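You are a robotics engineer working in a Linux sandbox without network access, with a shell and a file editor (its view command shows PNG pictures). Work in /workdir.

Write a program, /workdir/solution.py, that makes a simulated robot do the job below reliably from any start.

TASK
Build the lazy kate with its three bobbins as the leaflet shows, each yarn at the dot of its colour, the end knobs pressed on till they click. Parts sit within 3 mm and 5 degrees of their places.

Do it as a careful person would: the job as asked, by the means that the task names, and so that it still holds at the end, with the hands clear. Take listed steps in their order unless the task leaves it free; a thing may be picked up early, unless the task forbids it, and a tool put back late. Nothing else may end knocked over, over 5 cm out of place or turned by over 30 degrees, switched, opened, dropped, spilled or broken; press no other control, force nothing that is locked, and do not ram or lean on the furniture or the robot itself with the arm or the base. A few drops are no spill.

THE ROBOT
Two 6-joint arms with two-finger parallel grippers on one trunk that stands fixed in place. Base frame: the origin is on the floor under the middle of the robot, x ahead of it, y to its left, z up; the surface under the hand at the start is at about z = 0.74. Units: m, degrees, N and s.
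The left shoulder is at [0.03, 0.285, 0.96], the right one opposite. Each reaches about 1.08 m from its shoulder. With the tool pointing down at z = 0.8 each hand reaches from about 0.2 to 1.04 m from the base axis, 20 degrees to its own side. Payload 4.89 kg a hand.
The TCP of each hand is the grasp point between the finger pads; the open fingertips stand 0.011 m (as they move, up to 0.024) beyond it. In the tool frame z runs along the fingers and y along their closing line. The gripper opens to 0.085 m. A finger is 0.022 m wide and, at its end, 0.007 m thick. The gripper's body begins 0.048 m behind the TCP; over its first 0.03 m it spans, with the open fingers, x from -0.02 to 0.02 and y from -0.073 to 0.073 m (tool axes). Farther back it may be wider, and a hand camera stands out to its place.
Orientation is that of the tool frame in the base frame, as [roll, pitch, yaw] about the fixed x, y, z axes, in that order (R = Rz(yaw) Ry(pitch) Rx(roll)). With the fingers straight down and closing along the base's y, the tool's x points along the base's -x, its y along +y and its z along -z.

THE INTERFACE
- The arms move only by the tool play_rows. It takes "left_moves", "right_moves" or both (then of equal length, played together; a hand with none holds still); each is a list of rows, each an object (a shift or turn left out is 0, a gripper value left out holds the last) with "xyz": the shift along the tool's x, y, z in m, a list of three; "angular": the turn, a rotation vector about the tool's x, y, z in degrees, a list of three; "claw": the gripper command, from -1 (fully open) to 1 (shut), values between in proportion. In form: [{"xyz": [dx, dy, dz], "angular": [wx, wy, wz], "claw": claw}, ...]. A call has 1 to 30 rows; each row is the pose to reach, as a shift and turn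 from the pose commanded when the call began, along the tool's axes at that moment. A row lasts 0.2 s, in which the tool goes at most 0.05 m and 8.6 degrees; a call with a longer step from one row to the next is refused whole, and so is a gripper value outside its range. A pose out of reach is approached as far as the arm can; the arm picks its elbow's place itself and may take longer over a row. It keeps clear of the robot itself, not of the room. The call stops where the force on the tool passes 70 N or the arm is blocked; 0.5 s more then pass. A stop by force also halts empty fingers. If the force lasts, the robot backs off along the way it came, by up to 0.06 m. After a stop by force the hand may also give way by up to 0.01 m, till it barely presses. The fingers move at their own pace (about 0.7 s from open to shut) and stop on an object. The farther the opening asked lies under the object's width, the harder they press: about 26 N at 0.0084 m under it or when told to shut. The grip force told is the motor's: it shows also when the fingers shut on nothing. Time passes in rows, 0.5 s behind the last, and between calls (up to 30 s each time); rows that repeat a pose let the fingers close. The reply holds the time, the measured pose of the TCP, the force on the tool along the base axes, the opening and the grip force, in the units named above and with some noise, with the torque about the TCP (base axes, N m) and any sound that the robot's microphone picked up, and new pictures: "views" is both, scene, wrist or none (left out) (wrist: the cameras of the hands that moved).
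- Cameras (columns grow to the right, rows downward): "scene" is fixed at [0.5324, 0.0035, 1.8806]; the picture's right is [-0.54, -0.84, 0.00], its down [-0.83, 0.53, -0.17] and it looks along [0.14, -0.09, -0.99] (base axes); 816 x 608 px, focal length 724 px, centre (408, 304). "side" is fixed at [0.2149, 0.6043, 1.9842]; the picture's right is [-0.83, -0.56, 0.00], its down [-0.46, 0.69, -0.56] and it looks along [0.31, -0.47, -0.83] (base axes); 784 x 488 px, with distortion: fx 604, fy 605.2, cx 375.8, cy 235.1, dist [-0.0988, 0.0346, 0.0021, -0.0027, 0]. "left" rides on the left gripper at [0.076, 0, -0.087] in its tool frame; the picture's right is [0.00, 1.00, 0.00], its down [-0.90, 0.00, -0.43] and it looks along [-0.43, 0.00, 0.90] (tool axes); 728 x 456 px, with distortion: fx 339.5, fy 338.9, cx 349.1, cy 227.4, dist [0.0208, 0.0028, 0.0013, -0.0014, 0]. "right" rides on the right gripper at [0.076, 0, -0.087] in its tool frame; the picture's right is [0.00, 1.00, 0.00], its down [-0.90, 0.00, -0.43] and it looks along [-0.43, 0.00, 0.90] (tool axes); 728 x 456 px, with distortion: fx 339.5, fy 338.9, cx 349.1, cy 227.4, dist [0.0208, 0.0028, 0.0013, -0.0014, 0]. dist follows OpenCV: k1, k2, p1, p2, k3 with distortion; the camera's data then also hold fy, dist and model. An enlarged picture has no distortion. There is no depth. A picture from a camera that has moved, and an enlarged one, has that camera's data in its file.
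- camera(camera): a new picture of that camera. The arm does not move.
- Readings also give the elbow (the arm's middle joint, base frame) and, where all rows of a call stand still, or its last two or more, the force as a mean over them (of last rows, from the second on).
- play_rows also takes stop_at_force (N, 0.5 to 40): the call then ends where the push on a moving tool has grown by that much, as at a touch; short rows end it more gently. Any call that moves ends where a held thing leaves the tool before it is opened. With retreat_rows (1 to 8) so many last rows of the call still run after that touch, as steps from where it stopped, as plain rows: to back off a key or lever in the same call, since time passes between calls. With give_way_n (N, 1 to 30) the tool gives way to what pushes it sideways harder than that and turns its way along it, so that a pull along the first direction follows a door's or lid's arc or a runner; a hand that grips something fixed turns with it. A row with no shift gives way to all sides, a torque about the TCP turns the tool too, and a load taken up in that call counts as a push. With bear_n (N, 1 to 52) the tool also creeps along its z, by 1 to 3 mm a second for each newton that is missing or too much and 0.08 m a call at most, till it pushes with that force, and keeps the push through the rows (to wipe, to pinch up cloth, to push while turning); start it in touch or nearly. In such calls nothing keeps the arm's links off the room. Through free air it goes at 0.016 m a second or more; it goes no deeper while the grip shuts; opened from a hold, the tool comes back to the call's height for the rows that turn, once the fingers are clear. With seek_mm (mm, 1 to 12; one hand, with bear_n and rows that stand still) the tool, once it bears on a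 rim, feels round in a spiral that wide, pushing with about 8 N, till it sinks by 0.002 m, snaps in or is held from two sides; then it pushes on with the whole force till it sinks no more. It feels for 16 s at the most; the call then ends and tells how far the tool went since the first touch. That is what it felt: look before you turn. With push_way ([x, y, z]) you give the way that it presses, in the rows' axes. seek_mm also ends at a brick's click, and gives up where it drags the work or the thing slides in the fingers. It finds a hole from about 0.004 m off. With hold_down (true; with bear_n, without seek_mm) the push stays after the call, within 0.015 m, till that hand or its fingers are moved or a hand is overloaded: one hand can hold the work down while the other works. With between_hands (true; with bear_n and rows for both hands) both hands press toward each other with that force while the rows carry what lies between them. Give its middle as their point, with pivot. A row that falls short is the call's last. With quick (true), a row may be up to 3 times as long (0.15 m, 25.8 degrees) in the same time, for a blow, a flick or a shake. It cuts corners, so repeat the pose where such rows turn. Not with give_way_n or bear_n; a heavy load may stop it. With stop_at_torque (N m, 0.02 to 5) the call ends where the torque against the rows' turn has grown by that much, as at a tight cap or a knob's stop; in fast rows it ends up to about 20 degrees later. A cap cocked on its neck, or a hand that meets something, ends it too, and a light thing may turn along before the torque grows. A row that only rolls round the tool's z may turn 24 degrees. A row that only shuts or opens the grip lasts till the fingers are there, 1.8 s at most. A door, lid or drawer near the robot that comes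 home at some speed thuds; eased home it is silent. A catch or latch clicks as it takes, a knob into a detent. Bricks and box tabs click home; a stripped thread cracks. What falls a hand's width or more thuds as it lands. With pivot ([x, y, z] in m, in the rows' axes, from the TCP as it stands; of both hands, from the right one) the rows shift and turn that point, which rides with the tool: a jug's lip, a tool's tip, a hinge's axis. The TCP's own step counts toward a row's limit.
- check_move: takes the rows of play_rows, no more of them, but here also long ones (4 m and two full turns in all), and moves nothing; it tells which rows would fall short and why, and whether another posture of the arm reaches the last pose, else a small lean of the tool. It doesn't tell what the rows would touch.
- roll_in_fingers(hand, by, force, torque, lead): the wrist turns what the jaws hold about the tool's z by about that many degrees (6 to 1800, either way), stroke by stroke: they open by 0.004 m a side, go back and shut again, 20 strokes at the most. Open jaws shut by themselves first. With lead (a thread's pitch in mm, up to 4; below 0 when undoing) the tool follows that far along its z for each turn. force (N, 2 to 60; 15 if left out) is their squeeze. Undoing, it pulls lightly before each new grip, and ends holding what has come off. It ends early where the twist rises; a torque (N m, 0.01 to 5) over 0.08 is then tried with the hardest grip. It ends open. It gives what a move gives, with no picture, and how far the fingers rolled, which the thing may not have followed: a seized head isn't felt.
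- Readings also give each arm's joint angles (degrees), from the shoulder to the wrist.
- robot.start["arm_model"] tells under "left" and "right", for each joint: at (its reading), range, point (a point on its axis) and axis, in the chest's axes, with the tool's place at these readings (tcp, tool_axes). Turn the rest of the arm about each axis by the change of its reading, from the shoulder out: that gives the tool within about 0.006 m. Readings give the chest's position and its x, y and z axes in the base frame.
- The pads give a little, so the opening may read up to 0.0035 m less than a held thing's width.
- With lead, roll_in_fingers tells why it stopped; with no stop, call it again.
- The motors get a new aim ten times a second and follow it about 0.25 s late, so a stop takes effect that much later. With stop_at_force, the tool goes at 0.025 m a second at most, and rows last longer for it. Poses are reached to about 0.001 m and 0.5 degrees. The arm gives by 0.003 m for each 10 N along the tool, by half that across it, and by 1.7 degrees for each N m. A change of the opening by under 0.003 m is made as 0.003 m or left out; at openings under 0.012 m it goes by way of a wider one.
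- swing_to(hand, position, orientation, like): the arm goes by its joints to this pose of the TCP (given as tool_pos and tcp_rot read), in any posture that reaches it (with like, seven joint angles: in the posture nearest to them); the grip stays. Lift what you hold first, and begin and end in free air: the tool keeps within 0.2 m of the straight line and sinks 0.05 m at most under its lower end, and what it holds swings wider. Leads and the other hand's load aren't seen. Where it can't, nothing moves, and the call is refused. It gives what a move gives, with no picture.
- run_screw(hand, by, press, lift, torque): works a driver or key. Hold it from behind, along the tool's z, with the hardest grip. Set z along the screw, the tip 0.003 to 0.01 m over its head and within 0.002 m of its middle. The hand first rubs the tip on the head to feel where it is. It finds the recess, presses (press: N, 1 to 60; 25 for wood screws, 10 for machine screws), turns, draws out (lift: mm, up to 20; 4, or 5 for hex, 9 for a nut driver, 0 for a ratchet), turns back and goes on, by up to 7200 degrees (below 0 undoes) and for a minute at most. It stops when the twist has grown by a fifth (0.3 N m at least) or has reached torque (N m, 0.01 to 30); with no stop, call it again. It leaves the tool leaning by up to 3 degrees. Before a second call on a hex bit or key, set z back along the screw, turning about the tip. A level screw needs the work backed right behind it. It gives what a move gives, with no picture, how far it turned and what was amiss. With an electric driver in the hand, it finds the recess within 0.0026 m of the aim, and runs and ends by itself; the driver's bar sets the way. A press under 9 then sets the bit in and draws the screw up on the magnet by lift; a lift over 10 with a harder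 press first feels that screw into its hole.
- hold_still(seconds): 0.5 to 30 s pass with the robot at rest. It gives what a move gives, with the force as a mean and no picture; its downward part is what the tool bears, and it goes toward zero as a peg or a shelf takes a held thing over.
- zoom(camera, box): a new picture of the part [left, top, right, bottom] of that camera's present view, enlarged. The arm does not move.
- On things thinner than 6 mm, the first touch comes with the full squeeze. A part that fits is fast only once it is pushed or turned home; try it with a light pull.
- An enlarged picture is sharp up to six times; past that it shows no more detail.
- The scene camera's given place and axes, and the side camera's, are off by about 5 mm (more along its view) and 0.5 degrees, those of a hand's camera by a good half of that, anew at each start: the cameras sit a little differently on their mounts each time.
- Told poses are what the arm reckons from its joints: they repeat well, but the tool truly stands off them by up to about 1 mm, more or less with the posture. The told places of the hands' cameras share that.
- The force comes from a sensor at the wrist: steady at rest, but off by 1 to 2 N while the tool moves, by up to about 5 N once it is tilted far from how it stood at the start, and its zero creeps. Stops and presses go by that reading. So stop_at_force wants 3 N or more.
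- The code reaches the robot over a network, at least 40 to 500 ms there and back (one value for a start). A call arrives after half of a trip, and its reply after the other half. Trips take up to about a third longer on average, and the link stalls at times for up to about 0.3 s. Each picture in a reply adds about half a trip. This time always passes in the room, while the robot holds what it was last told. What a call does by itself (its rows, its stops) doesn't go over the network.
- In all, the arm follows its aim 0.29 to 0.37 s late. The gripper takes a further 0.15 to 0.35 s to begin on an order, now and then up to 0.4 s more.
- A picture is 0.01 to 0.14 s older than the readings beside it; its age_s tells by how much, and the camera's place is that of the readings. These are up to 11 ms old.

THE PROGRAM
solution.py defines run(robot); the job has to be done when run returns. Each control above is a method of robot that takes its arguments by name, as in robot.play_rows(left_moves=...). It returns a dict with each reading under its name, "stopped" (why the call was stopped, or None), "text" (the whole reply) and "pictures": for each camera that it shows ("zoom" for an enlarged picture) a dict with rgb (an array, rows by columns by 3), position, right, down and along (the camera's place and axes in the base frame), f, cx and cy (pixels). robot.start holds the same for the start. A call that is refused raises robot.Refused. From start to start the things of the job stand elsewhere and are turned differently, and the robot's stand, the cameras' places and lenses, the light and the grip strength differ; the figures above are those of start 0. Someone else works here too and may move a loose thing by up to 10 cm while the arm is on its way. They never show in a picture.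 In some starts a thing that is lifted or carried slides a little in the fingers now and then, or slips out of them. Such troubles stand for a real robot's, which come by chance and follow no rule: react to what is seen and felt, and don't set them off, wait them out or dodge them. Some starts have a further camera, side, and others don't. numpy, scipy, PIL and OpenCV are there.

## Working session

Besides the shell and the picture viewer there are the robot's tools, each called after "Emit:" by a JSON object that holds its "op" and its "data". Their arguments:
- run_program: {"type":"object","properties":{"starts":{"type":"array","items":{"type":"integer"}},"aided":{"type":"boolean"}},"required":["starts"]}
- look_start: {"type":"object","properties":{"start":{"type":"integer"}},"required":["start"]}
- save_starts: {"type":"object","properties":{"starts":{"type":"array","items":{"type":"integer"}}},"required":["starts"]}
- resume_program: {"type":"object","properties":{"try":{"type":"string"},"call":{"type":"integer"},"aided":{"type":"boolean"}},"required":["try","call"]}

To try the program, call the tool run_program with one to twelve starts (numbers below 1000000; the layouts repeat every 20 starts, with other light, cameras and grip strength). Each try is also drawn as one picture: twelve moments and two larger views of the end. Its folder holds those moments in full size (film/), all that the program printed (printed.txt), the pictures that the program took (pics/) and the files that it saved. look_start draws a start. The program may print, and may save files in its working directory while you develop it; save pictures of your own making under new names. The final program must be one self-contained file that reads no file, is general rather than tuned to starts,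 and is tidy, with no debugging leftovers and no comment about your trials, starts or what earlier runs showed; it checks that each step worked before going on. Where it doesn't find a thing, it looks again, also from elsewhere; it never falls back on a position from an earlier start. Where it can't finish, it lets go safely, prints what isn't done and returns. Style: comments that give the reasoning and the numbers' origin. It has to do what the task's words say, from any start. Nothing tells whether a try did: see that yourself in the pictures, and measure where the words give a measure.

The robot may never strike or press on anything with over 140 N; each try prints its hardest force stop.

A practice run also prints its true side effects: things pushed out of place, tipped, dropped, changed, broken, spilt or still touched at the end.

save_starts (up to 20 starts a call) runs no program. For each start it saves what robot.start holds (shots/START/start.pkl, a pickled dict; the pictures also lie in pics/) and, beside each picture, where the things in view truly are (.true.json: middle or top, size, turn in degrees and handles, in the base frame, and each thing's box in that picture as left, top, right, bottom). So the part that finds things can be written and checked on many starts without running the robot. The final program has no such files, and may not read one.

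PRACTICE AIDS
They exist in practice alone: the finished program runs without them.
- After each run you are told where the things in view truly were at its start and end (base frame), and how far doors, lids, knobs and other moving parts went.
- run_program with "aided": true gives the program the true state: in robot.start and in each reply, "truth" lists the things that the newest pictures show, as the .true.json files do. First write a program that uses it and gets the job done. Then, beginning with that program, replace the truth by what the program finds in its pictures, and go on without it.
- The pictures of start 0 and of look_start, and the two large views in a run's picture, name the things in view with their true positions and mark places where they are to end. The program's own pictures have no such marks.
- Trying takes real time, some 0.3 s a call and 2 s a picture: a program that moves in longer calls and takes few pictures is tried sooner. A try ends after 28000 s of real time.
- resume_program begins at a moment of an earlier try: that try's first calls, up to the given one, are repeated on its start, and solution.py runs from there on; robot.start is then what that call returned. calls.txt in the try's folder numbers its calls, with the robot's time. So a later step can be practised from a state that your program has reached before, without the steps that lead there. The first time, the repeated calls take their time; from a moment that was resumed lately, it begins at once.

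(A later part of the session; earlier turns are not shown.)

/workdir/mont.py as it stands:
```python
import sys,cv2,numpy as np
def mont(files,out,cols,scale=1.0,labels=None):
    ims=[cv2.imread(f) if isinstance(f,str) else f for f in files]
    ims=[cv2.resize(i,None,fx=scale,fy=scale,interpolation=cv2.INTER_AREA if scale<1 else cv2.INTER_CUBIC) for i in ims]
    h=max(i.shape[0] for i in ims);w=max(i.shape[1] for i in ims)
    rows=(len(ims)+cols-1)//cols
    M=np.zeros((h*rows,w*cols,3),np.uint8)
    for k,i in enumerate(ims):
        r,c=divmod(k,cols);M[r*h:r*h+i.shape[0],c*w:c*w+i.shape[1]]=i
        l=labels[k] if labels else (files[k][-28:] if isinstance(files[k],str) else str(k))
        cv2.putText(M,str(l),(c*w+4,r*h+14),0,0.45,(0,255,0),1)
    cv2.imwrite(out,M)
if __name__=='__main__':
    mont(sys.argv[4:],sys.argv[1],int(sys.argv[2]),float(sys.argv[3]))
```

View /workdir/start0/pics/000_scene.png

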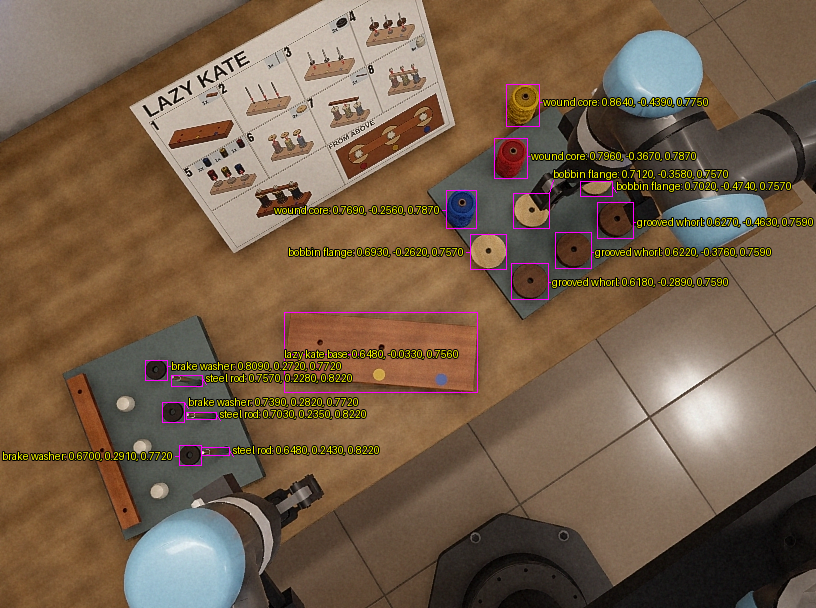

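```bash
cd /workdir && cat x3.py dv.py t_held.py t_sq.py t_sur.py; ls runs runs/006_start0 runs/006_start0/pics | head -150; cat runs/006_start0/printed.txt | head -120
```

```text
def run(robot):
    R=Hand(robot,'right')
    def chk(p,Rm,t):
        try:
            r=robot.check_move(right_moves=[R.row(Pose(p,Rm))]);print(t,p,{k:v for k,v in r.items() if k!='pictures' and not k.startswith(('left','right','chest'))})
        except robot.Refused as e: print(t,'refused',e)
    chk([0.95,-0.447,0.765],pointing_down(0),'far')
    chk([0.95,-0.447,0.96],pointing_down(0),'far high')
    chk([1.05,-0.447,0.96],pointing_down(0),'too far')
    chk([0.7,-0.3,0.8],pointing_down(0)@turn([0,1,0],45),'lean+')
    chk([0.7,-0.3,0.8],pointing_down(0)@turn([0,1,0],-45),'lean-')
    chk([0.7,-0.3,0.8],pointing_down(179),'roll')
    chk([0.6,0.35,0.8],pointing_down(0),'other side')
    print(robot.start['text'][:3000]);print(robot.start['arm_model']['right'])
import numpy as np, cv2, json, pickle
from scipy.spatial.transform import Rotation as Rot
np.set_printoptions(precision=4,suppress=True,linewidth=200)
def loadpic(f):
    d=json.load(open(f.replace('.png','.json')));d['rgb']=cv2.imread(f)[:,:,::-1].copy();return d
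class V:
    def __init__(s,d):
        s.rgb=d['rgb'];s.C=np.array(d['position'],float);s.A=np.array([d['right'],d['down'],d['along']],float).T
        s.f=np.array([d['f'],d.get('fy',d['f'])]);s.c=np.array([d['cx'],d['cy']]);s.dist=d.get('dist')
    def proj(s,P):
        q=(np.asarray(P)-s.C)@s.A;x=q[...,0]/q[...,2];y=q[...,1]/q[...,2]
        if s.dist is not None:
            k1,k2,p1,p2,k3=s.dist;r=x*x+y*y;g=1+r*(k1+r*(k2+r*k3))
            x,y=x*g+2*p1*x*y+p2*(r+2*x*x),y*g+p1*(r+2*y*y)+2*p2*x*y
        return np.stack([x,y],-1)*s.f+s.c
    def plane(s,uv,z):
        d=s.A@np.r_[(np.array(uv)-s.c)/s.f,1];return s.C+d*(z-s.C[2])/d[2]
    def ortho(s,c,half,res,ex=(1,0,0),ey=(0,1,0)):
        g=np.arange(-half,half+1e-9,res);X,Y=np.meshgrid(g,g)
        uv=s.proj(np.array(c)+X[...,None]*np.array(ex)+Y[...,None]*np.array(ey)).astype(np.float32)
        return cv2.remap(s.rgb,uv[...,0],uv[...,1],cv2.INTER_CUBIC)
import glob,re
def truth(s):
    T={}
    for f in glob.glob(f'/workdir/shots/{s%20}/pics/*.true.json'):
        for t in json.load(open(f))['things']: T[(t['name'],tuple(t['centre']))]=t
    return list(T.values())
def draw(view,items,crop=None,k=1):
    im=cv2.resize(view.rgb[:,:,::-1].astype(np.uint8),None,fx=k,fy=k,interpolation=cv2.INTER_CUBIC);allp=[]
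    for shape,pose in items:
        _,px,_=view.edges_of(shape,pose);allp.append(px)
        for u in px: cv2.circle(im,tuple(int(round(x*16)) for x in (u+0.5)*k-0.5),10,(0,255,0),-1,cv2.LINE_AA,4)
    if crop and len(np.concatenate(allp)):
        a=np.concatenate(allp)*k;lo=np.maximum(a.min(0)-crop,0).astype(int);hi=(a.max(0)+crop).astype(int);im=im[lo[1]:hi[1],lo[0]:hi[0]]
    return im
from t_prof import *
CAM=None
def P(n,m): 
    v=View(loadpic(f'runs/006_start0/pics/{n}_zoom.png'),m)
    return v
def toolof(v,side):
    s=pickle.load(open('shots/0/start.pkl','rb'));st=View(s['pictures'][side])
    tool=Pose(s[side+'_tool_pos'],Rotation.from_euler('xyz',s[side+'_tcp_rot'],degrees=True).as_matrix())
    return v.told*(tool.inverse()*st.told).inverse()
flip=np.diag([-1.,1,-1])
cases=[(123,'left',WASHER,[0.1,0.06,16.5-1],0.030),(150,'left',WASHER,[-0.23,-0.07,15.9-1],0.030),(175,'left',WASHER,[-0.3,0.14,15.9-1],0.030),
(260,'right',CORE,[0.05,0,-2.6],0.042),(283,'right',CORE,[-0.44,-0.3,-3],0.042),(303,'right',CORE,[-0.4,-0.13,-1],0.042),
(421,'left',KNOB,[0.8,-0.35,8.5],0.023),(447,'left',KNOB,[0.5,0,9.2],0.023),(475,'left',KNOB,[0.1,0.5,8.6],0.023),
(200,'right',WHORL,[0,-0.2,7.8],0.056),(325,'right',FLANGE,[0.3,0,11.1],0.056),(347,'right',FLANGE,[0.2,0,12.2],0.056)]
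ims=[]
for n,side,shape,h,w in cases:
    v=P(n,ML if side=='left' else MR);T=toolof(v,side)
    v.blockers=[(FINGER,T*Pose([0,sg*(w/2+0.007),tip_reach(w)])) for sg in(-1,1)]
    g=T*Pose(np.array(h)*MM,flip)
    p,sc=search([v],shape,[g],grid(0.002,0.0004,np.eye(3)),0.0004)
    p,sh=refine([v],shape,p,[.002,.002,.002,2,2,2]);n_=T.inverse()*p
    print(n,h,n_.p*1000,np.degrees(n_.axis[:2]),round(sc,2),round(sh,2))
    v.rgb=255*(v.rgb/255)**0.6
    im=draw(v,[(shape,p)],25);ims.append(cv2.resize(im,None,fx=470/max(im.shape[:2]),fy=470/max(im.shape[:2]),interpolation=cv2.INTER_CUBIC))
mont(ims,'v/a.png',4)
from t_prof import *
exec(open('t_held.py').read().split("cases=")[0].split('\n',1)[1])
cases=[(123,[0.1,-0.5,15.5]),(150,[-0.23,-0.5,14.9]),(175,[-0.3,-0.5,14.9])]
res=[]
for sx in(0.96,0.98,1,1.02):
  for sy in(0.90,0.92,0.94,0.96):
   for sz in(1,):
    shape=WASHER.squashed(sx,sy,sz);row=[]
    for n,h in cases:
        v=P(n,ML);T=toolof(v,'left');w=0.0267
        v.blockers=[(FINGER,T*Pose([0,sg*(w/2+0.007),tip_reach(w)])) for sg in(-1,1)]
        g=T*Pose(np.array(h)*MM,flip)
        p,sc=search([v],shape,[g],grid((0,0.001,0.003),0.0004,np.eye(3)),0.0004)
        p,sh=refine([v],shape,p,[.002,.002,.002,.5,.5,0]);row.append(np.r_[(T.inverse()*p).p*1000,sc,sh])
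    print(sx,sy,np.mean(row,0).round(2))
from dv import *
from sol import *
from mont import mont
import time,sys
S=[1,2,3,4,6,7,8,9,11,13,17,19]
NM={'lazy kate base':'base','steel rod':'rod','brake washer':'washer','grooved whorl':'whorl','bobbin flange':'flange','wound core':'core'}
ims=[]
for s in S:
    t0=time.time()
    v=View(loadpic(sorted(glob.glob(f'runs/004_start{s}/pics/*_scene.png'))[-1]));T=Table();c=Chart(v);T.find_base(c)
    tr=truth(s);t=[t for t in tr if 'base' in t['name']][0];Q=turn(UP,heading(T.base.R[:,0]));B=Pose(np.r_[t['centre'][:2],0.772]+Q@[0,0.006,0],Q)
    dy=(heading(T.base.R[:,0])-t['yaw']+180)%360-180
    p,sh=refine([v],BASE,T.base,[.01,.01,.015,.5,.5,1]);v.camera=B*p.inverse()*v.camera;T.base=B
    T.survey(Chart(v));line=[]
    for th in T.trays+T.loose:
        e=[np.linalg.norm(th.middle-t['centre'])*1000 for t in tr if NM[t['name']] in th.name]
        line.append(f"{th.name[:3]}:{th.score:.2f}"+(f"/{min(e):.0f}" if e else '')+('L' if th.lean>45 else ''))
    print(s,f'{time.time()-t0:.1f}s yaw {dy:.1f}',' '.join(line))
    ims.append(draw(v,[(t.shape,t.pose) for t in T.things()]))
mont(ims,'v/a.png',4,0.6)
runs:
002_start0
003_start0
004_start1
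004_start11
004_start13
004_start17
004_start19
004_start2
004_start3
004_start4
004_start6
004_start7
004_start8
004_start9
005_start0
006_start0
007_start8

runs/006_start0:
calls.txt
film
film.png
pics
printed.txt
solution.py

runs/006_start0/pics:
000_left.json
000_left.png
000_right.json
000_right.png
000_scene.json
000_scene.png
000_side.json
000_side.png
004_zoom.json
004_zoom.png
006_zoom.json
006_zoom.png
009_zoom.json
009_zoom.png
011_zoom.json
011_zoom.png
014_zoom.json
014_zoom.png
018_zoom.json
018_zoom.png
021_zoom.json
021_zoom.png
023_zoom.json
023_zoom.png
026_zoom.json
026_zoom.png
028_zoom.json
028_zoom.png
031_zoom.json
031_zoom.png
033_zoom.json
033_zoom.png
044_zoom.json
044_zoom.png
057_zoom.json
057_zoom.png
060_zoom.json
060_zoom.png
073_zoom.json
073_zoom.png
085_zoom.json
085_zoom.png
088_zoom.json
088_zoom.png
100_zoom.json
100_zoom.png
111_zoom.json
111_zoom.png
113_zoom.json
113_zoom.png
123_zoom.json
123_zoom.png
124_zoom.json
124_zoom.png
134_zoom.json
134_zoom.png
138_zoom.json
138_zoom.png
140_zoom.json
140_zoom.png
150_zoom.json
150_zoom.png
151_zoom.json
151_zoom.png
160_zoom.json
160_zoom.png
164_zoom.json
164_zoom.png
166_zoom.json
166_zoom.png
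175_zoom.json
175_zoom.png
176_zoom.json
176_zoom.png
186_zoom.json
186_zoom.png
191_zoom.json
191_zoom.png
193_zoom.json
193_zoom.png
200_zoom.json
200_zoom.png
201_zoom.json
201_zoom.png
208_zoom.json
208_zoom.png
212_zoom.json
212_zoom.png
214_zoom.json
214_zoom.png
219_zoom.json
219_zoom.png
220_zoom.json
220_zoom.png
230_zoom.json
230_zoom.png
234_zoom.json
234_zoom.png
236_zoom.json
236_zoom.png
241_zoom.json
241_zoom.png
242_zoom.json
242_zoom.png
249_zoom.json
249_zoom.png
252_zoom.json
252_zoom.png
254_zoom.json
254_zoom.png
260_zoom.json
260_zoom.png
261_zoom.json
261_zoom.png
268_zoom.json
268_zoom.png
272_zoom.json
272_zoom.png
274_zoom.json
274_zoom.png
283_zoom.json
283_zoom.png
  l 3.2 [0.33 0.55 1.12] e [ 0.6 -0.4 -0.1] F [-0.1  0.2 -0.1] w 0.0852 0.0   
  r 6.2 [ 0.6294 -0.0366  1.0101] e [-0.2 -0.7 -0.3] F [-0.8 -0.5  0.1] w 0.0852 0.0   
  r 9.8 [ 0.6508 -0.0311  0.9528] e [ 0.1 -0.2  0.6] F [-0.7 -0.5  0.2] w 0.0852 0.0   
  r 13.5 [ 0.7431 -0.0366  0.94  ] e [-0.4 -0.5 -0.2] F [-1.8 -1.3  0.6] w 0.0852 0.1   
  r 17.4 [ 0.6508 -0.0421  0.9528] e [-0.5  0.1 -0.4] F [-0.3 -0.2  0.4] w 0.0852 0.0   
  r 21.1 [ 0.5666 -0.0366  0.9243] e [ 0.2 -0.3  0.2] F [ 0.8  0.8 -1.3] w 0.0852 0.1   
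cal [-2.4254  1.5233 -2.3285] [-0.0546  0.1052 -0.0367] [0.6229 0.19   0.1253] 0.30402867198603484
  r 26.5 [ 0.33 -0.55  1.12] e [-0.4  0.2  0.1] F [-0.3 -0.2 -1.1] w 0.0852 0.2   
  l 31.0 [ 0.6294 -0.0366  1.0101] e [-0.3 -0.5 -0.3] F [0.1 0.1 0.2] w 0.0852 0.1   
  l 34.5 [ 0.6508 -0.0311  0.9528] e [ 0.  -0.7  0.2] F [-0.6  0.2 -0.2] w 0.0852 0.0   
  l 38.1 [ 0.7431 -0.0366  0.94  ] e [-3.5 -0.1  0.7] F [-0.4 -0.5 -0.2] w 0.0852 0.1   
  l 41.9 [ 0.6508 -0.0421  0.9528] e [-4.4  4.  -1. ] F [-0.8 -0.1 -0.3] w 0.0852 0.0   
  l 45.7 [ 0.5666 -0.0366  0.9243] e [-3.7  7.3 -1.4] F [0.1 0.2 0. ] w 0.0852 0.1   
cal [0.0984 1.198  2.5879] [ 0.1212 -0.1163 -0.145 ] [ 0.2205 -0.2071 -0.1294] 0.30330542175797126
  l 49.3 [0.7113 0.2519 1.0407] e [ 6.1  2.5 -2.6] F [-0.3 -0.2  0. ] w 0.0852 0.1   
  l 51.6 [0.6437 0.2424 0.9832] e [ 6.6  4.4 -3.5] F [0.4 0.6 0.2] w 0.0852 0.0   
('found', 0.45, 0.79) [0.6479 0.2423 0.8973] lean deg [-0.66  0.02]
  l 54.1 [0.6479 0.2423 0.9313] e [ 7.   4.3 -3.4] F [-0.3 -1.2 -0.3] w 0.0243 0.1   
  l 58.1 [0.6479 0.2423 0.8603] e [ 7.8  3.5 -3.4] F [-0.2  0.1  0.4] w 0.0243 0.0 {'stop_at_force': 10}  
  l 59.4 [0.6417 0.2395 0.863 ] e [ 7.2  3.3 -3.5] F [ 0.4 -0.4 -0.4] w 0.0243 0.1   
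  l 60.8 [0.6409 0.2391 0.8636] e [ 7.8  2.9 -3.6] F [-0.1 -0.7 -0.4] w 0.0243 0.1   
  l 62.2 [0.6403 0.2393 0.8638] e [ 7.7  3.3 -3.9] F [-0.3 -0.2  0.3] w 0.0243 0.1   
  l 64.0 [0.6403 0.2393 0.8638] e [ 7.6  3.2 -3.9] F [ 0.  -0.  -0.3] w 0.0081 26.3   
  l 65.9 [0.6403 0.2393 0.9038] e [ 6.4  3.8 -3.3] F [-0.5 -0.5 -0.9] w 0.0081 25.8   
  l 68.2 [0.7104 0.0388 0.9015] e [-0.7  1.1 -0.8] F [ 0.2  0.2 -1.1] w 0.0081 25.7   
held 0.8897013664245605 [  0.0456  -0.4004 -37.2119] [ -0.0807   0.1215 -57.2956]
  l 69.9 [0.7106 0.0396 0.8897] e [-0.1  1.2 -0.4] F [-0.3 -0.4 -0.5] w 0.0081 26.1   
  l 71.2 [0.7106 0.0387 0.8899] e [-0.9  1.1 -1.1] F [-0.5 -0.2 -0.4] w 0.0081 26.3   
  l 72.7 [0.7114 0.0385 0.8906] e [-0.5  0.7 -0.9] F [ 0.2 -0.2 -0.2] w 0.0081 25.5   
  l 74.0 [0.7111 0.0389 0.8906] e [-0.9  0.8 -0.8] F [ 0.  -0.6 -0.8] w 0.0081 26.2   
  l 75.4 [0.7114 0.0388 0.8905] e [-0.5  0.5 -1.5] F [ 0.1 -0.1 -0.4] w 0.0081 26.3   
  l 78.6 [0.7114 0.0388 0.8505] e [0.9 0.6 6.5] F [-1.1  0.3 12.9] w 0.0081 25.9 {'stop_at_force': 25}  
depth 29.658277512423446
  l 81.0 [0.7114 0.0388 0.8505] e [0.9 0.6 6.6] F [-0.3 -0.2  0.2] w 0.03 0.1   
  l 82.5 [0.7114 0.0388 0.9405] e [-0.9  1.8 -1.3] F [ 0.3 -0.2 -0.5] w 0.03 0.0   
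  l 84.9 [0.7663 0.2439 1.0407] e [ 5.5  0.2 -1.4] F [-0.3 -0.7 -0.4] w 0.03 0.0   
  l 87.3 [0.6987 0.2344 0.9832] e [ 5.5  1.9 -2.3] F [-0.1 -0.3  0.1] w 0.03 0.0   
('found', 0.45, 0.64) [0.7016 0.2347 0.8987] lean deg [0.18 0.07]
  l 89.8 [0.7016 0.2347 0.9327] e [ 6.1  1.3 -2.8] F [ 0.  -0.6 -0.2] w 0.024 0.1   
  l 93.7 [0.7016 0.2347 0.8617] e [ 7.5  0.5 -2.8] F [ 0.4 -0.1 -0.8] w 0.024 0.0 {'stop_at_force': 10}  
  l 95.1 [0.6956 0.2342 0.8639] e [ 7.   1.4 -2.7] F [ 0.5 -0.2 -0.5] w 0.024 0.0   
  l 96.4 [0.6948 0.2335 0.8642] e [ 7.5  1.3 -3. ] F [ 0.  -0.1  0.3] w 0.024 0.0   
  l 97.8 [0.6942 0.2334 0.8646] e [ 7.1  1.9 -2.7] F [ 0.3 -0.4  0.1] w 0.024 0.0   
  l 99.1 [0.6945 0.2328 0.8644] e [ 7.2  1.  -2.4] F [ 0.4 -0.5  0.1] w 0.024 0.0   
  l 101.0 [0.6945 0.2328 0.8644] e [ 7.2  1.5 -2.3] F [-0.3  0.2  0.1] w 0.0081 25.7   
  l 103.0 [0.6945 0.2328 0.9044] e [ 6.7  2.  -2.5] F [-0.2 -0.5 -1.3] w 0.0081 26.3   
  l 105.5 [ 0.6534 -0.0371  0.9023] e [-3.8  3.6 -0.7] F [ 0.  -0.4 -0.7] w 0.0081 26.0   
held 0.9060094356536865 [ -0.0422  -0.2966 -36.4152] [  0.469    0.0453 -57.2938]
  l 107.2 [ 0.6517 -0.0366  0.8905] e [-3.9  3.1 -0.2] F [-0.1  0.4 -0.7] w 0.0081 25.3   
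  l 108.6 [ 0.6548 -0.0391  0.8906] e [-3.7  3.6 -0.6] F [-0.6 -0.9 -0.8] w 0.0081 25.3   
  l 109.9 [ 0.6552 -0.0399  0.8909] e [-3.6  2.9 -0.8] F [-0.9 -0.3 -1.4] w 0.0081 26.1   
  l 111.3 [ 0.6553 -0.0396  0.8912] e [-3.5  2.7 -0.4] F [-0.3 -0.5 -0.9] w 0.0081 26.3   
  l 112.7 [ 0.6552 -0.0393  0.8909] e [-3.7  3.5 -0.6] F [ 0.1  0.  -1.1] w 0.0081 25.5   
  l 115.8 [ 0.6552 -0.0393  0.8509] e [-1.4  2.6  7.6] F [-1.3 -0.1 15.9] w 0.0081 25.8 {'stop_at_force': 25}  
depth 28.95027746047274
  l 118.0 [ 0.6552 -0.0393  0.8509] e [-1.4  2.6  7.8] F [-0.2 -0.8  0.6] w 0.03 0.0   
  l 119.5 [ 0.6552 -0.0393  0.9409] e [-3.7  3.5 -0.3] F [-0.1 -0.3 -0.3] w 0.03 0.1   
  l 122.5 [0.8203 0.2369 1.0407] e [ 5.2 -1.4 -0.9] F [-0.2 -0.3 -1.2] w 0.03 0.0   
  l 124.7 [0.7527 0.2274 0.9832] e [ 5.1 -0.  -1.3] F [-0.5  0.  -0.3] w 0.03 0.0   
('found', 0.39, 0.84) [0.7569 0.2268 0.8973] lean deg [-0.62 -0.01]
  l 127.3 [0.7569 0.2268 0.9313] e [ 5.5 -0.5 -1.5] F [-0.3 -0.3  0.2] w 0.024 0.0   
  l 131.2 [0.7569 0.2268 0.8603] e [ 7.3 -1.  -1.4] F [-0.1 -1.2  0.5] w 0.0237 0.0 {'stop_at_force': 10}  
  l 132.7 [0.751  0.2277 0.8613] e [ 6.7 -0.3 -1.2] F [-0.5  0.1 -0.8] w 0.024 0.0   
  l 134.0 [0.7504 0.2272 0.8615] e [ 7.  -0.8 -1.5] F [-0.3  0.3 -0.5] w 0.024 0.1   
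  l 135.3 [0.75   0.2276 0.8617] e [ 7.3 -1.2 -1.6] F [ 0.1 -0.5 -0.4] w 0.024 0.1   
  l 136.7 [0.7497 0.2279 0.8618] e [ 6.8 -1.1 -1.6] F [ 0.3 -1.1 -0.8] w 0.024 0.1   
  l 138.4 [0.7497 0.2279 0.8618] e [ 6.7 -1.1 -1.6] F [ 0.2 -1.  -0.6] w 0.0081 25.9   
  l 140.4 [0.7497 0.2279 0.9018] e [ 6.9 -0.4 -1.8] F [-0.4  0.1 -0.6] w 0.0081 25.6   
  l 143.6 [ 0.5952 -0.1127  0.9018] e [-6.4  5.2 -1.1] F [-0.7 -0.8 -0.1] w 0.0081 25.9   
held 0.9297348260879517 [ -0.2052  -0.2837 -37.0695] [  0.2521   0.0779 -57.2952]
  l 145.4 [ 0.5947 -0.1121  0.8898] e [-6.4  5.4 -0.9] F [-0.2  0.  -0.9] w 0.0081 25.8   
  l 146.7 [ 0.5998 -0.1165  0.8905] e [-7.   5.4 -0.5] F [ 0.   0.1 -0.1] w 0.0081 25.1   
  l 148.1 [ 0.6012 -0.1173  0.8904] e [-6.5  5.2 -0.8] F [-0.1  0.1 -0.3] w 0.0081 25.4   
  l 151.2 [ 0.6012 -0.1173  0.8504] e [-4.9  4.9  6.8] F [-0.8  1.  15.1] w 0.0081 25.6 {'stop_at_force': 25}  
depth 29.599563893077942
  l 153.4 [ 0.6012 -0.1173  0.8504] e [-4.9  4.9  6.9] F [-0.1 -0.4  0.4] w 0.03 0.0   
  l 154.9 [ 0.6012 -0.1173  0.9404] e [-6.6  6.  -1.2] F [-0.1 -0.3 -0.8] w 0.03 0.1   
== washer 0
  l 158.5 [0.67  0.291 1.   ] e [ 8.3  3.8 -2.6] F [-0.2 -0.9 -0.4] w 0.03 0.0   
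  l 160.2 [0.734  0.291  0.9197] e [ 8.5  0.8 -2.4] F [ 0.2 -0.2 -0.6] w 0.03 0.0   
  l 162.5 [0.6657 0.291  0.8622] e [ 9.9  1.8 -3. ] F [-0.1 -0.8  0. ] w 0.03 0.1   
('found', 0.64, 0.31) [0.67   0.29   0.7758] lean deg [-0.09 -0.16]
  l 165.1 [0.67   0.29   0.8091] e [10.4  1.7 -2.9] F [0.  0.3 0. ] w 0.0459 0.1   
  l 166.9 [0.67   0.29   0.7921] e [10.7  1.5 -2. ] F [-1.2 -0.7  3.2] w 0.0459 0.4 {'stop_at_force': 10}  
  l 168.3 [0.6614 0.2889 0.7937] e [10.5  2.  -2.8] F [-0.3  0.1  0.5] w 0.0459 0.2   
  l 169.7 [0.6599 0.2882 0.7946] e [10.7  2.5 -3.6] F [-0.1  0.3  0. ] w 0.0459 0.1   
  l 171.1 [0.6594 0.2876 0.7955] e [10.7  2.3 -3.3] F [-0.1  0.6 -0.6] w 0.0459 0.1   
  l 173.2 [0.6594 0.2876 0.7955] e [10.7  2.4 -3.2] F [-0.1  0.8 -0.2] w 0.0267 26.2   
  l 176.9 [0.7455 0.0388 0.9584] e [-1.8 -0.1 -0.4] F [ 0.2  0.1 -0.6] w 0.0267 26.2   
held 0.47 0.39 [ 0.1054  0.059  16.5023] [-2.1321  0.1113 18.1188] [1.0794 0.4721]
tip 0.57 0.79 [-0.6631  0.2447 -0.0296]
  l 179.7 [0.7075 0.0391 0.933 ] e [-1.2  2.  -0.5] F [ 0.2 -0.3 -0.1] w 0.0267 26.2   
  l 181.0 [0.7084 0.0375 0.9333] e [-1.4  1.7 -0.9] F [-0.2  0.  -0.7] w 0.0267 26.0   
  l 182.4 [0.7088 0.0374 0.9338] e [-1.   1.3 -0.2] F [-0.4 -0.5 -0.2] w 0.0267 26.0   
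  l 183.7 [0.7085 0.0377 0.9333] e [-1.4  1.7 -0.7] F [ 0.4 -0.7 -0.6] w 0.0267 26.0   
  l 185.1 [0.7088 0.0374 0.9335] e [-1.   1.3 -0.2] F [ 0.3 -0.1 -0.8] w 0.0267 26.3   
  l 189.1 [0.7088 0.0374 0.8594] e [ 0.1  1.1 -0.3] F [-1.  -0.2 -0.2] w 0.0297 26.1 {'stop_at_force': 8}  
depth 70.857935928058 left to fall 60.142064071942
  l 191.1 [0.7088 0.0374 0.8594] e [ 0.1  0.9 -0.3] F [-0.9 -0.2 -0.1] w 0.0465 0.2   
  l 192.8 [0.7088 0.0374 0.96  ] e [-2.2  2.1 -0.5] F [-0.1  0.3  0. ] w 0.0465 0.0   
== washer 1
  l 196.9 [0.739 0.282 1.   ] e [ 7.9  0.2 -1.3] F [ 0.  -0.1 -0.5] w 0.0465 0.2   
  l 199.5 [0.803  0.282  0.9197] e [ 8.3 -2.  -0.6] F [-0.6 -0.3  0.1] w 0.0465 0.0   
  l 201.8 [0.7347 0.282  0.8622] e [ 8.8  0.  -1.8] F [-0.1  0.2  0.5] w 0.0465 0.0   
('found', 0.66, 0.82) [0.7393 0.281  0.7759] lean deg [0.03 0.15]
  l 203.8 [0.7393 0.281  0.8092] e [ 9.5 -1.1 -1.1] F [-0.6 -0.2  0.6] w 0.0465 0.0   
  l 205.7 [0.7393 0.281  0.7922] e [ 9.7 -1.  -2. ] F [-0.3 -0.8  0.5] w 0.0465 0.0 {'stop_at_force': 10}  
  l 207.0 [0.7316 0.2818 0.7938] e [ 9.9 -1.  -1.9] F [ 0.3 -0.6  0.6] w 0.0465 0.1   
  l 208.3 [0.7298 0.282  0.794 ] e [ 9.8  0.1 -2.3] F [-0.3 -0.1  0.1] w 0.0465 0.0   
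  l 209.7 [0.7296 0.2811 0.7944] e [10.3 -0.4 -1.6] F [-1.2 -0.6 -0.5] w 0.0465 0.1   
  l 211.1 [0.7291 0.2813 0.7939] e [ 9.8 -0.2 -2.3] F [ 0.2  0.2 -0.3] w 0.0465 0.1   
  l 213.1 [0.7291 0.2813 0.7939] e [ 9.9 -0.2 -2.1] F [-0.   0.3  0. ] w 0.0267 25.6   
  l 217.0 [ 0.6878 -0.0367  0.9578] e [-4.7  2.7  0.1] F [-0.5  0.4  0.3] w 0.0267 25.6   
held 0.48 0.4 [-0.2306 -0.0725 15.8995] [-1.5823 -0.907  17.3598] [0.6039 0.011 ]
tip 0.49 0.66 [-0.5599  0.2223 -0.0187]
  l 219.8 [ 0.6508 -0.0357  0.9322] e [-4.4  3.8 -0.5] F [-0.8  0.1  0.1] w 0.0267 25.7   
  l 221.2 [ 0.6543 -0.0387  0.9326] e [-4.6  4.1 -0.6] F [ 0.1 -0.5  0. ] w 0.0267 25.8   
  l 222.6 [ 0.6551 -0.0396  0.9328] e [-4.2  4.2 -0.3] F [ 0.3 -0.2 -0.4] w 0.0267 25.7   
  l 223.9 [ 0.655  -0.0398  0.9326] e [-4.2  4.2 -0.3] F [ 0.1 -0.3  0.2] w 0.0267 25.8   
  l 227.9 [ 0.655  -0.0398  0.8592] e [-3.2  3.6 -0.4] F [-0.8 -0.7  0.7] w 0.0297 26.0 {'stop_at_force': 8}  
```

```bash
cd /workdir && sed -n '/== bar/,$p' runs/006_start0/printed.txt | cut -c1-220; tail -5 runs/006_start0/calls.txt | cut -c1-300; cat runs/007_start8/printed.txt | cut -c1-400 | head -12; cat t_prof.py | head -20
```

```text
== bar
  l 594.8 [0.74 0.39 1.05] e [11.3  2.3 -2.5] F [-1.  -1.4  0.3] w 0.0468 0.0   
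  l 596.7 [0.8083 0.3871 0.9227] e [12.8 -0.6 -2.7] F [ 0.4 -0.5  0. ] w 0.0465 0.0   
  l 599.1 [0.7407 0.3966 0.8652] e [12.8  1.7 -2.9] F [ 0.  -0.9  0.4] w 0.0468 0.0   
('found', 0.78, 0.97) [0.7454 0.3952 0.7787] lean deg [-0.02  0.02]
  l 601.7 [0.7454 0.3952 0.8122] e [14.3  1.  -3.1] F [-0.9 -0.6  1.4] w 0.0423 0.1   
  l 603.5 [0.7454 0.3952 0.7936] e [14.2  1.1 -3.1] F [ 0.2 -1.   0.4] w 0.0423 0.0 {'stop_at_force': 10}  
  l 604.9 [0.734  0.3943 0.796 ] e [14.7  1.6 -3.2] F [ 0.7 -1.2  0.1] w 0.0429 0.0   
  l 606.3 [0.7313 0.3938 0.7966] e [14.4  1.1 -2.7] F [ 0.5 -1.3 -0.3] w 0.0429 0.0   
  l 607.6 [0.731  0.394  0.7964] e [14.5  1.  -3.5] F [ 0.6 -0.6  0.1] w 0.0423 0.1   
  l 609.0 [0.7309 0.3942 0.7969] e [14.5  1.4 -3.3] F [ 0.  -0.5  0.4] w 0.0429 0.1   
  l 611.6 [0.7309 0.3942 0.7969] e [14.5  1.4 -3.3] F [-0.2 -0.6  0.2] w 0.0261 25.4   
  l 616.3 [ 0.6525 -0.0365  0.9598] e [-3.2  5.8 -1. ] F [ 0.1 -0.8  0.2] w 0.0261 26.0   
held 0.6 0.84 [-0.0331 -0.4986 14.9406] [ 1.417  -0.1757 13.8537] [0.7235 0.3908]
  l 618.7 [ 0.6539 -0.0355  0.9317] e [-2.5  5.1 -0.5] F [ 0.8 -1.2 -0.4] w 0.0261 26.4   
  l 620.0 [ 0.6559 -0.0396  0.9321] e [-2.9  5.3 -0.8] F [-0.1 -1.  -0.1] w 0.0261 26.0   
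  l 621.4 [ 0.6566 -0.0405  0.9324] e [-2.7  5.9 -1.1] F [-0.1 -0.9  0.4] w 0.0261 26.1   
  l 622.7 [ 0.6567 -0.0413  0.9328] e [-2.9  5.4 -0.6] F [ 0.2 -0.9 -0.2] w 0.0261 26.0   
  l 624.2 [ 0.6567 -0.0409  0.9324] e [-2.7  4.9 -1.2] F [-0.4 -1.  -0.3] w 0.0261 25.8   
  l 627.7 [ 0.6567 -0.0409  0.8974] e [-2.2  4.4  6.1] F [ 0.3 -1.   0.7] w 0.0261 25.8 {'stop_at_force': 8} stopped in row 9 (left hand): the force on the tool changed by as much as was asked; the c 
depth 25.206245765684642
  l 629.4 [ 0.6545 -0.0365  0.9035] e [0.  0.1 0. ] F [ 0.1 -1.3  0.4] w 0.0453 0.0   
  l 631.0 [ 0.6545 -0.0365  0.9835] e [-0.1  1.1  0.4] F [ 0.1 -1.5 -0.4] w 0.0453 0.0   
== knob
  l 634.5 [0.6477 0.3543 1.    ] e [-1.4  1.6 -0.5] F [-0.4 -0.8  0.3] w 0.0453 0.1   
  l 636.3 [0.7116 0.3543 0.9327] e [-2.   1.2 -0.9] F [ 0.3 -1.5  0. ] w 0.0453 0.1   
  l 638.6 [0.6434 0.3543 0.8752] e [-1.7  0.8 -0.4] F [ 0.4 -1.5 -0.4] w 0.0453 0.0   
('found', 0.61, 0.29) [0.649  0.3534 0.7858] lean deg [ 0.09 -0.24]
  l 640.5 [0.649  0.3534 0.8195] e [-2.   0.7  0.2] F [-0.5 -0.7  0.3] w 0.0399 0.0   
  l 642.5 [0.649  0.3534 0.7957] e [-2.2  0.9 -0.1] F [ 0.  -1.1  0.7] w 0.0399 0.0 {'stop_at_force': 10}  
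  l 643.9 [0.6507 0.3527 0.7957] e [-2.2  0.3 -0.2] F [-0.6 -0.6  0.2] w 0.0399 0.1   
  l 645.2 [0.6511 0.3531 0.7959] e [-1.9  0.7 -0.4] F [ 0.3 -0.4 -0.1] w 0.0399 0.1   
  l 647.1 [0.6511 0.3531 0.7959] e [-1.9  0.7 -0.4] F [ 0.1 -0.7  0.2] w 0.0228 25.9   
  l 651.1 [0.7457 0.0391 0.9646] e [-0.2  1.1 -0.4] F [ 0.  -0.3 -0.2] w 0.0228 26.5   
held 0.33 0.4 [ 0.2424 -0.3526  9.7197] [ 1.0434 -0.554   7.6982] [-0.2059 -0.2798]
tip 0.54 0.72 [0.4635 0.5324 0.004 ]
  l 653.5 [0.712  0.0398 0.9356] e [-0.5  0.9 -0.2] F [-0.1 -0.7  0.8] w 0.0228 25.8   
  l 654.9 [0.7124 0.0392 0.9357] e [-0.2  1.1 -0.4] F [-0.2 -0.6  0.4] w 0.0228 26.1   
  l 656.2 [0.7123 0.0388 0.9359] e [-0.7  0.8 -0.4] F [-0.1 -1.1  0.7] w 0.0228 25.9   
  l 657.6 [0.7126 0.039  0.936 ] e [-0.4  1.4 -0.5] F [ 0.2 -1.3 -0.1] w 0.0228 25.8   
  l 658.9 [0.7125 0.0386 0.936 ] e [-0.8  0.8 -0.8] F [ 0.  -0.8 -0.9] w 0.0228 25.7   
  l 661.1 [0.7125 0.0386 0.906 ] e [-0.4  0.7 13.1] F [ 0.8 -0.6  1.2] w 0.0228 26.1 {'stop_at_force': 5} stopped in row 7 (left hand): the force on the tool changed by as much as was asked; the c 
depth 5 13.472427974918988
  l 662.8 [0.7121 0.0393 0.8891] e [ 0.5 -0.3 28.9] F [ 0.5 -0.4  1.1] w 0.0225 25.5 {'stop_at_force': 12} stopped in row 4 (left hand): the force on the tool changed by as much as was asked; the c 
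depth 12 14.572427974918977
  l 665.0 [0.7126 0.039  0.888 ] e [ 0.3  0.3 26.1] F [ 0.  -1.1  1.9] w 0.0228 25.9 {'stop_at_force': 25} stopped in row 7 (left hand): the force on the tool changed by as much as was asked; the c 
depth 25 18.472427974918993
  l 667.3 [0.7129 0.0393 0.8841] e [ 0.4 -0.5 30.1] F [-0.8 -1.   4.7] w 0.0228 26.3 {'stop_at_force': 35} stopped in row 7 (left hand): the force on the tool changed by as much as was asked; the c 
depth 35 18.372427974919002
  l 669.1 [0.7133 0.0388 0.9142] e [-0.6  0.8 -1.3] F [-0.1 -0.8  1.4] w 0.0396 0.1   
  l 670.6 [0.7133 0.0388 0.9742] e [-1.   0.7 -1.2] F [-0.2 -0.9  0. ] w 0.0396 0.2   
== knob
  l 674.7 [0.717  0.3446 1.    ] e [-2. -1.  0.] F [-0.4 -1.2 -0.6] w 0.0396 0.1   
  l 677.3 [0.781  0.3446 0.9327] e [-2.6  0.6 -0.2] F [ 0.5 -1.2  0.4] w 0.0396 0.2   
  l 679.6 [0.7127 0.3446 0.8752] e [-3.   0.7  0.2] F [ 0.1 -1.4  0.1] w 0.0396 0.1   
('found', 0.61, 0.29) [0.7182 0.3437 0.7861] lean deg [-0.59 -0.74]
  l 681.7 [0.7182 0.3437 0.8198] e [-2.4  0.5  0.4] F [-0.4 -1.3  0.8] w 0.0396 0.0   
  l 683.6 [0.7182 0.3437 0.7957] e [-2.9  0.6  0.2] F [-0.3 -0.8  0. ] w 0.0396 0.1 {'stop_at_force': 10}  
  l 685.0 [0.7205 0.3432 0.7955] e [-3.   1.  -0.3] F [-0.5 -1.2 -0.4] w 0.0396 0.1   
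  l 686.3 [0.721  0.3427 0.7959] e [-2.5  1.1  0.1] F [-0.2 -0.8 -0.4] w 0.0396 0.1   
  l 688.1 [0.721  0.3427 0.7959] e [-2.7  1.   0.2] F [ 0.2 -1.2 -0.1] w 0.0228 25.2   
  l 692.3 [ 0.6879 -0.0371  0.9649] e [-0.9  0.2 -1.4] F [-0.3 -1.6 -0.3] w 0.0228 25.6   
held 0.33 0.36 [ 0.1226 -0.0393 10.0225] [-0.4537 -0.0925 10.0974] [ 1.4791 -0.9011]
tip 0.51 0.7 [0.1321 0.343  0.0058]
  l 694.9 [ 0.6521 -0.0367  0.938 ] e [-0.8 -0.2 -0.9] F [-0.3 -0.7 -0.3] w 0.0228 25.0   
  l 696.2 [ 0.6528 -0.0366  0.9387] e [-1.4  0.2 -0.9] F [-0.1 -1.2  0.3] w 0.0228 26.1   
  l 697.5 [ 0.6534 -0.0369  0.9388] e [-0.4  0.9 -1. ] F [ 0.2 -1.1 -0.1] w 0.0228 25.6   
  l 698.9 [ 0.6527 -0.0374  0.9389] e [-0.6  0.  -1.2] F [ 0.5 -0.7 -0.5] w 0.0228 25.9   
  l 700.3 [ 0.6527 -0.0369  0.9391] e [-0.6 -0.6 -1.4] F [-0.1 -1.6  0. ] w 0.0228 25.8   
  l 702.0 [ 0.6527 -0.0369  0.9091] e [-0.5 -0.5 21. ] F [ 0.4 -1.3  0.6] w 0.0228 25.9 {'stop_at_force': 5} stopped in row 4 (left hand): the force on the tool changed by as much as was asked; the c 
depth 5 4.863783496288909
  l 703.9 [ 0.6522 -0.0374  0.9001] e [ 0.2 -0.1 23.4] F [-0.4 -0.9  0.2] w 0.0219 25.5 {'stop_at_force': 12} stopped in row 5 (left hand): the force on the tool changed by as much as was asked; the c 
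depth 12 11.46378349628896
  l 706.5 [ 0.6524 -0.0375  0.8935] e [ 0.8  0.3 20.7] F [-0.6 -0.9  0.8] w 0.0219 25.5 {'stop_at_force': 25} stopped in row 8 (left hand): the force on the tool changed by as much as was asked; the c 
depth 25 20.763783496288934
  l 708.8 [ 0.6532 -0.0372  0.8842] e [-0.3 -0.1 30. ] F [-0.3 -1.6  3.8] w 0.0219 25.9 {'stop_at_force': 35} stopped in row 7 (left hand): the force on the tool changed by as much as was asked; the c 
depth 35 20.763783496288934
  l 710.5 [ 0.6529 -0.0373  0.9142] e [-0.9  0.9 -1. ] F [-0.2 -1.2  1.3] w 0.0405 0.0   
  l 712.0 [ 0.6529 -0.0373  0.9742] e [-0.1  0.4 -0.3] F [ 0.3 -1.1 -0.3] w 0.0405 0.0   
== knob
  l 716.6 [0.7863 0.3349 1.    ] e [ 0.7 -0.3 -2.4] F [-0.3 -0.6 -0.5] w 0.0405 0.1   
  l 719.1 [0.8503 0.3349 0.9327] e [-0.1  0.3 -3.2] F [ 0.1 -1.6  0.4] w 0.0405 0.0   
  l 721.4 [0.782  0.3349 0.8752] e [-1.3  0.4 -2.2] F [ 0.7 -1.6  0.4] w 0.0405 0.0   
('found', 0.62, 0.31) [0.7871 0.3339 0.787 ] lean deg [-0.31 -0.73]
  l 723.4 [0.7871 0.3339 0.8207] e [-1.3  0.6 -2. ] F [-0.2 -1.2  0.3] w 0.0405 0.1   
  l 725.4 [0.7871 0.3339 0.7957] e [-1.9  0.6 -2.7] F [ 0.1 -1.2  0.3] w 0.0405 0.1 {'stop_at_force': 10}  
  l 726.8 [0.7886 0.3333 0.7978] e [-2.2  0.8 -2.3] F [-0.4 -1.5  0.2] w 0.0405 0.1   
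  l 728.1 [0.7892 0.3331 0.798 ] e [-2.1  0.3 -2.4] F [ 0.1 -0.6  0.2] w 0.0405 0.0   
  l 729.5 [0.7892 0.3335 0.798 ] e [-1.6  0.8 -2.6] F [ 0.3 -1.3  0.1] w 0.0405 0.1   
  l 730.8 [0.7888 0.3332 0.7983] e [-1.7  0.  -2.6] F [-0.1 -1.1 -0.4] w 0.0405 0.1   
  l 732.6 [0.7888 0.3332 0.7983] e [-1.6  0.1 -2.7] F [-0.3 -1.1 -0.4] w 0.0228 25.1   
  l 737.1 [ 0.6307 -0.1132  0.9635] e [-0.   0.1 -0.8] F [ 0.3 -1.1 -0.3] w 0.0228 26.1   
held 0.38 0.46 [0.1359 0.5252 8.6144] [-0.0067 -0.3189  8.1863] [-0.0265 -0.2299]
tip 0.55 0.76 [ 0.5684 -0.2074  0.0066]
  l 739.5 [ 0.5962 -0.1125  0.9361] e [-1.5  0.5 -0.7] F [ 0.2 -0.9  0. ] w 0.0228 25.4   
  l 741.0 [ 0.5973 -0.1129  0.9366] e [-0.8  1.4 -0.1] F [ 0.3 -1.6 -0.2] w 0.0228 25.5   
  l 742.3 [ 0.5971 -0.1137  0.9362] e [-0.5  0.8  0.4] F [-0.1 -0.6  0.1] w 0.0228 25.5   
  l 743.7 [ 0.5967 -0.1133  0.9358] e [-0.9  0.8 -0.5] F [ 0.3 -1.6 -0.1] w 0.0228 26.1   
  l 745.0 [ 0.597  -0.1133  0.9364] e [-0.6  0.4 -0.2] F [ 0.1 -1.3 -0.1] w 0.0228 25.9   
  l 747.4 [ 0.597  -0.1133  0.9064] e [-0.5  0.3 12.8] F [-0.3 -0.4  1.4] w 0.0228 26.1 {'stop_at_force': 5} stopped in row 7 (left hand): the force on the tool changed by as much as was asked; the c 
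depth 5 13.863371397429546
  l 749.0 [ 0.5965 -0.113   0.8892] e [ 0.3 -0.4 28.1] F [ 0.4 -1.4 -0.5] w 0.0219 25.9 {'stop_at_force': 12} stopped in row 4 (left hand): the force on the tool changed by as much as was asked; the c 
depth 12 15.763371397429559
  l 751.2 [ 0.5968 -0.1134  0.8873] e [ 0.6  0.4 26.8] F [ 0.5 -0.4  0.4] w 0.0219 25.6 {'stop_at_force': 25} stopped in row 6 (left hand): the force on the tool changed by as much as was asked; the c ['heard: snap']
depth 25 18.96337139742954
  l 753.5 [ 0.5974 -0.113   0.8841] e [ 0.3 -0.3 29.9] F [-0.1 -0.5  3.5] w 0.0219 25.9 {'stop_at_force': 35} stopped in row 7 (left hand): the force on the tool changed by as much as was asked; the c 
depth 35 19.063371397429528
  l 755.2 [ 0.5977 -0.1133  0.914 ] e [-1.   0.4 -1.1] F [ 0.  -1.1  1.3] w 0.0405 0.0   
  l 756.7 [ 0.5977 -0.1133  0.974 ] e [-0.8  0.3 -0.5] F [-0.2 -0.8  0.1] w 0.0405 0.0   
  l 760.1 [0.5574 0.0352 0.9496] e [-0.1  1.1 -0.1] F [ 0.9 -0.9 -1.7] w 0.0405 0.0   
  l 766.5 [0.33 0.55 1.12] e [1.1 0.2 1.5] F [-0.6 -1.2  0.2] w 0.0405 0.0   
439 760.1 s play_rows
440 760.5 s zoom
441 761.1 s zoom
442 761.6 s zoom
443 766.5 s play_rows
far [0.95, -0.447, 0.765] {'stopped': None, 'text': 'every row is in reach', 'every row is in reach': ''}
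far high [0.95, -0.447, 0.96] {'stopped': None, 'text': 'every row is in reach', 'every row is in reach': ''}
too far [1.05, -0.447, 0.96] {'stopped': None, 'text': 'right hand would fall short: row 1 (row 1: joint 3 at its end (1 is at the shoulder); short by 0.121 m and 0.0 degrees; no clear posture reaches the last pose from here)'}
lean+ [0.7, -0.3, 0.8] {'stopped': None, 'text': 'every row is in reach', 'every row is in reach': ''}
lean- [0.7, -0.3, 0.8] {'stopped': None, 'text': 'every row is in reach', 'every row is in reach': ''}
roll [0.7, -0.3, 0.8] {'stopped': None, 'text': 'right hand would fall short: row 1 (row 1: joint 6 at its end (1 is at the shoulder); short by 0.007 m and 5.0 degrees; no clear posture reaches the last pose from here; it does with the tool turned by [15.0, 0.0, 0.0] degrees about the base axes)'}
other side [0.6, 0.35, 0.8] {'stopped': None, 'text': 'right hand would fall short: row 1 (row 1: the arm would meet the other arm; short by 0.216 m and 0.0 degrees; no clear posture reaches the last pose from here; it does with the tool turned by [30.0, 0.0, 0.0] degrees about the base axes)'}
time: 0.0
left_tool_pos: [0.642, 0.2629, 1.0944]
left_tcp_rot: [-180.0, 0.0, -179.9]
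left_force: [0.0, 0.0, 0.0]
left_wrist_torque: [0.0, 0.0, 0.0]
from dv import *
from sol import *
from mont import mont
ML=Pose().nudged(np.r_[np.array([0.09,1.19,2.58])*MM,np.radians([0.12,-0.11,-0.14])]);MR=Pose().nudged(np.r_[np.array([-2.42,1.52,-2.32])*MM,np.radians([-0.05,0.10,-0.03])])
F=[f for f in sorted(glob.glob('runs/006_start0/pics/*.png')) if '000_' not in f]
def V6(i,m): return View(loadpic(F[i]),m)
def V3(n,m): return View(loadpic(f'runs/003_start0/pics/{n}.png'),m)
def side(view,p,half=0.02,res=None,down=0.01):
    """cut through the axis, facing the camera"""
    e=unit(np.cross(UP,view.camera.p-p));g=np.arange(-half,half,half/230);X,Y=np.meshgrid(g,g)
    o=View.sample(view.rgb,view.project(p+X[...,None]*e-(Y[...,None]+down)*UP)).astype(np.uint8)[:,:,::-1].copy()
    for k in range(-40,41):
        i=int(230+k*MM/half*230);L=8 if k%5==0 else 3
        cv2.line(o,(i,230-L),(i,230+L),(0,255,0));cv2.line(o,(230-L,i),(230+L,i),(0,255,0))
    return o
if __name__=='__main__':
    ims=[]
    def big(v,items): 
        im=draw(v,items,25);return cv2.resize(im,None,fx=460/max(im.shape[:2]),fy=460/max(im.shape[:2]),interpolation=cv2.INTER_CUBIC)
    vs=[V6(85,ML),V6(86,ML),V3('010_zoom',ML)]
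```

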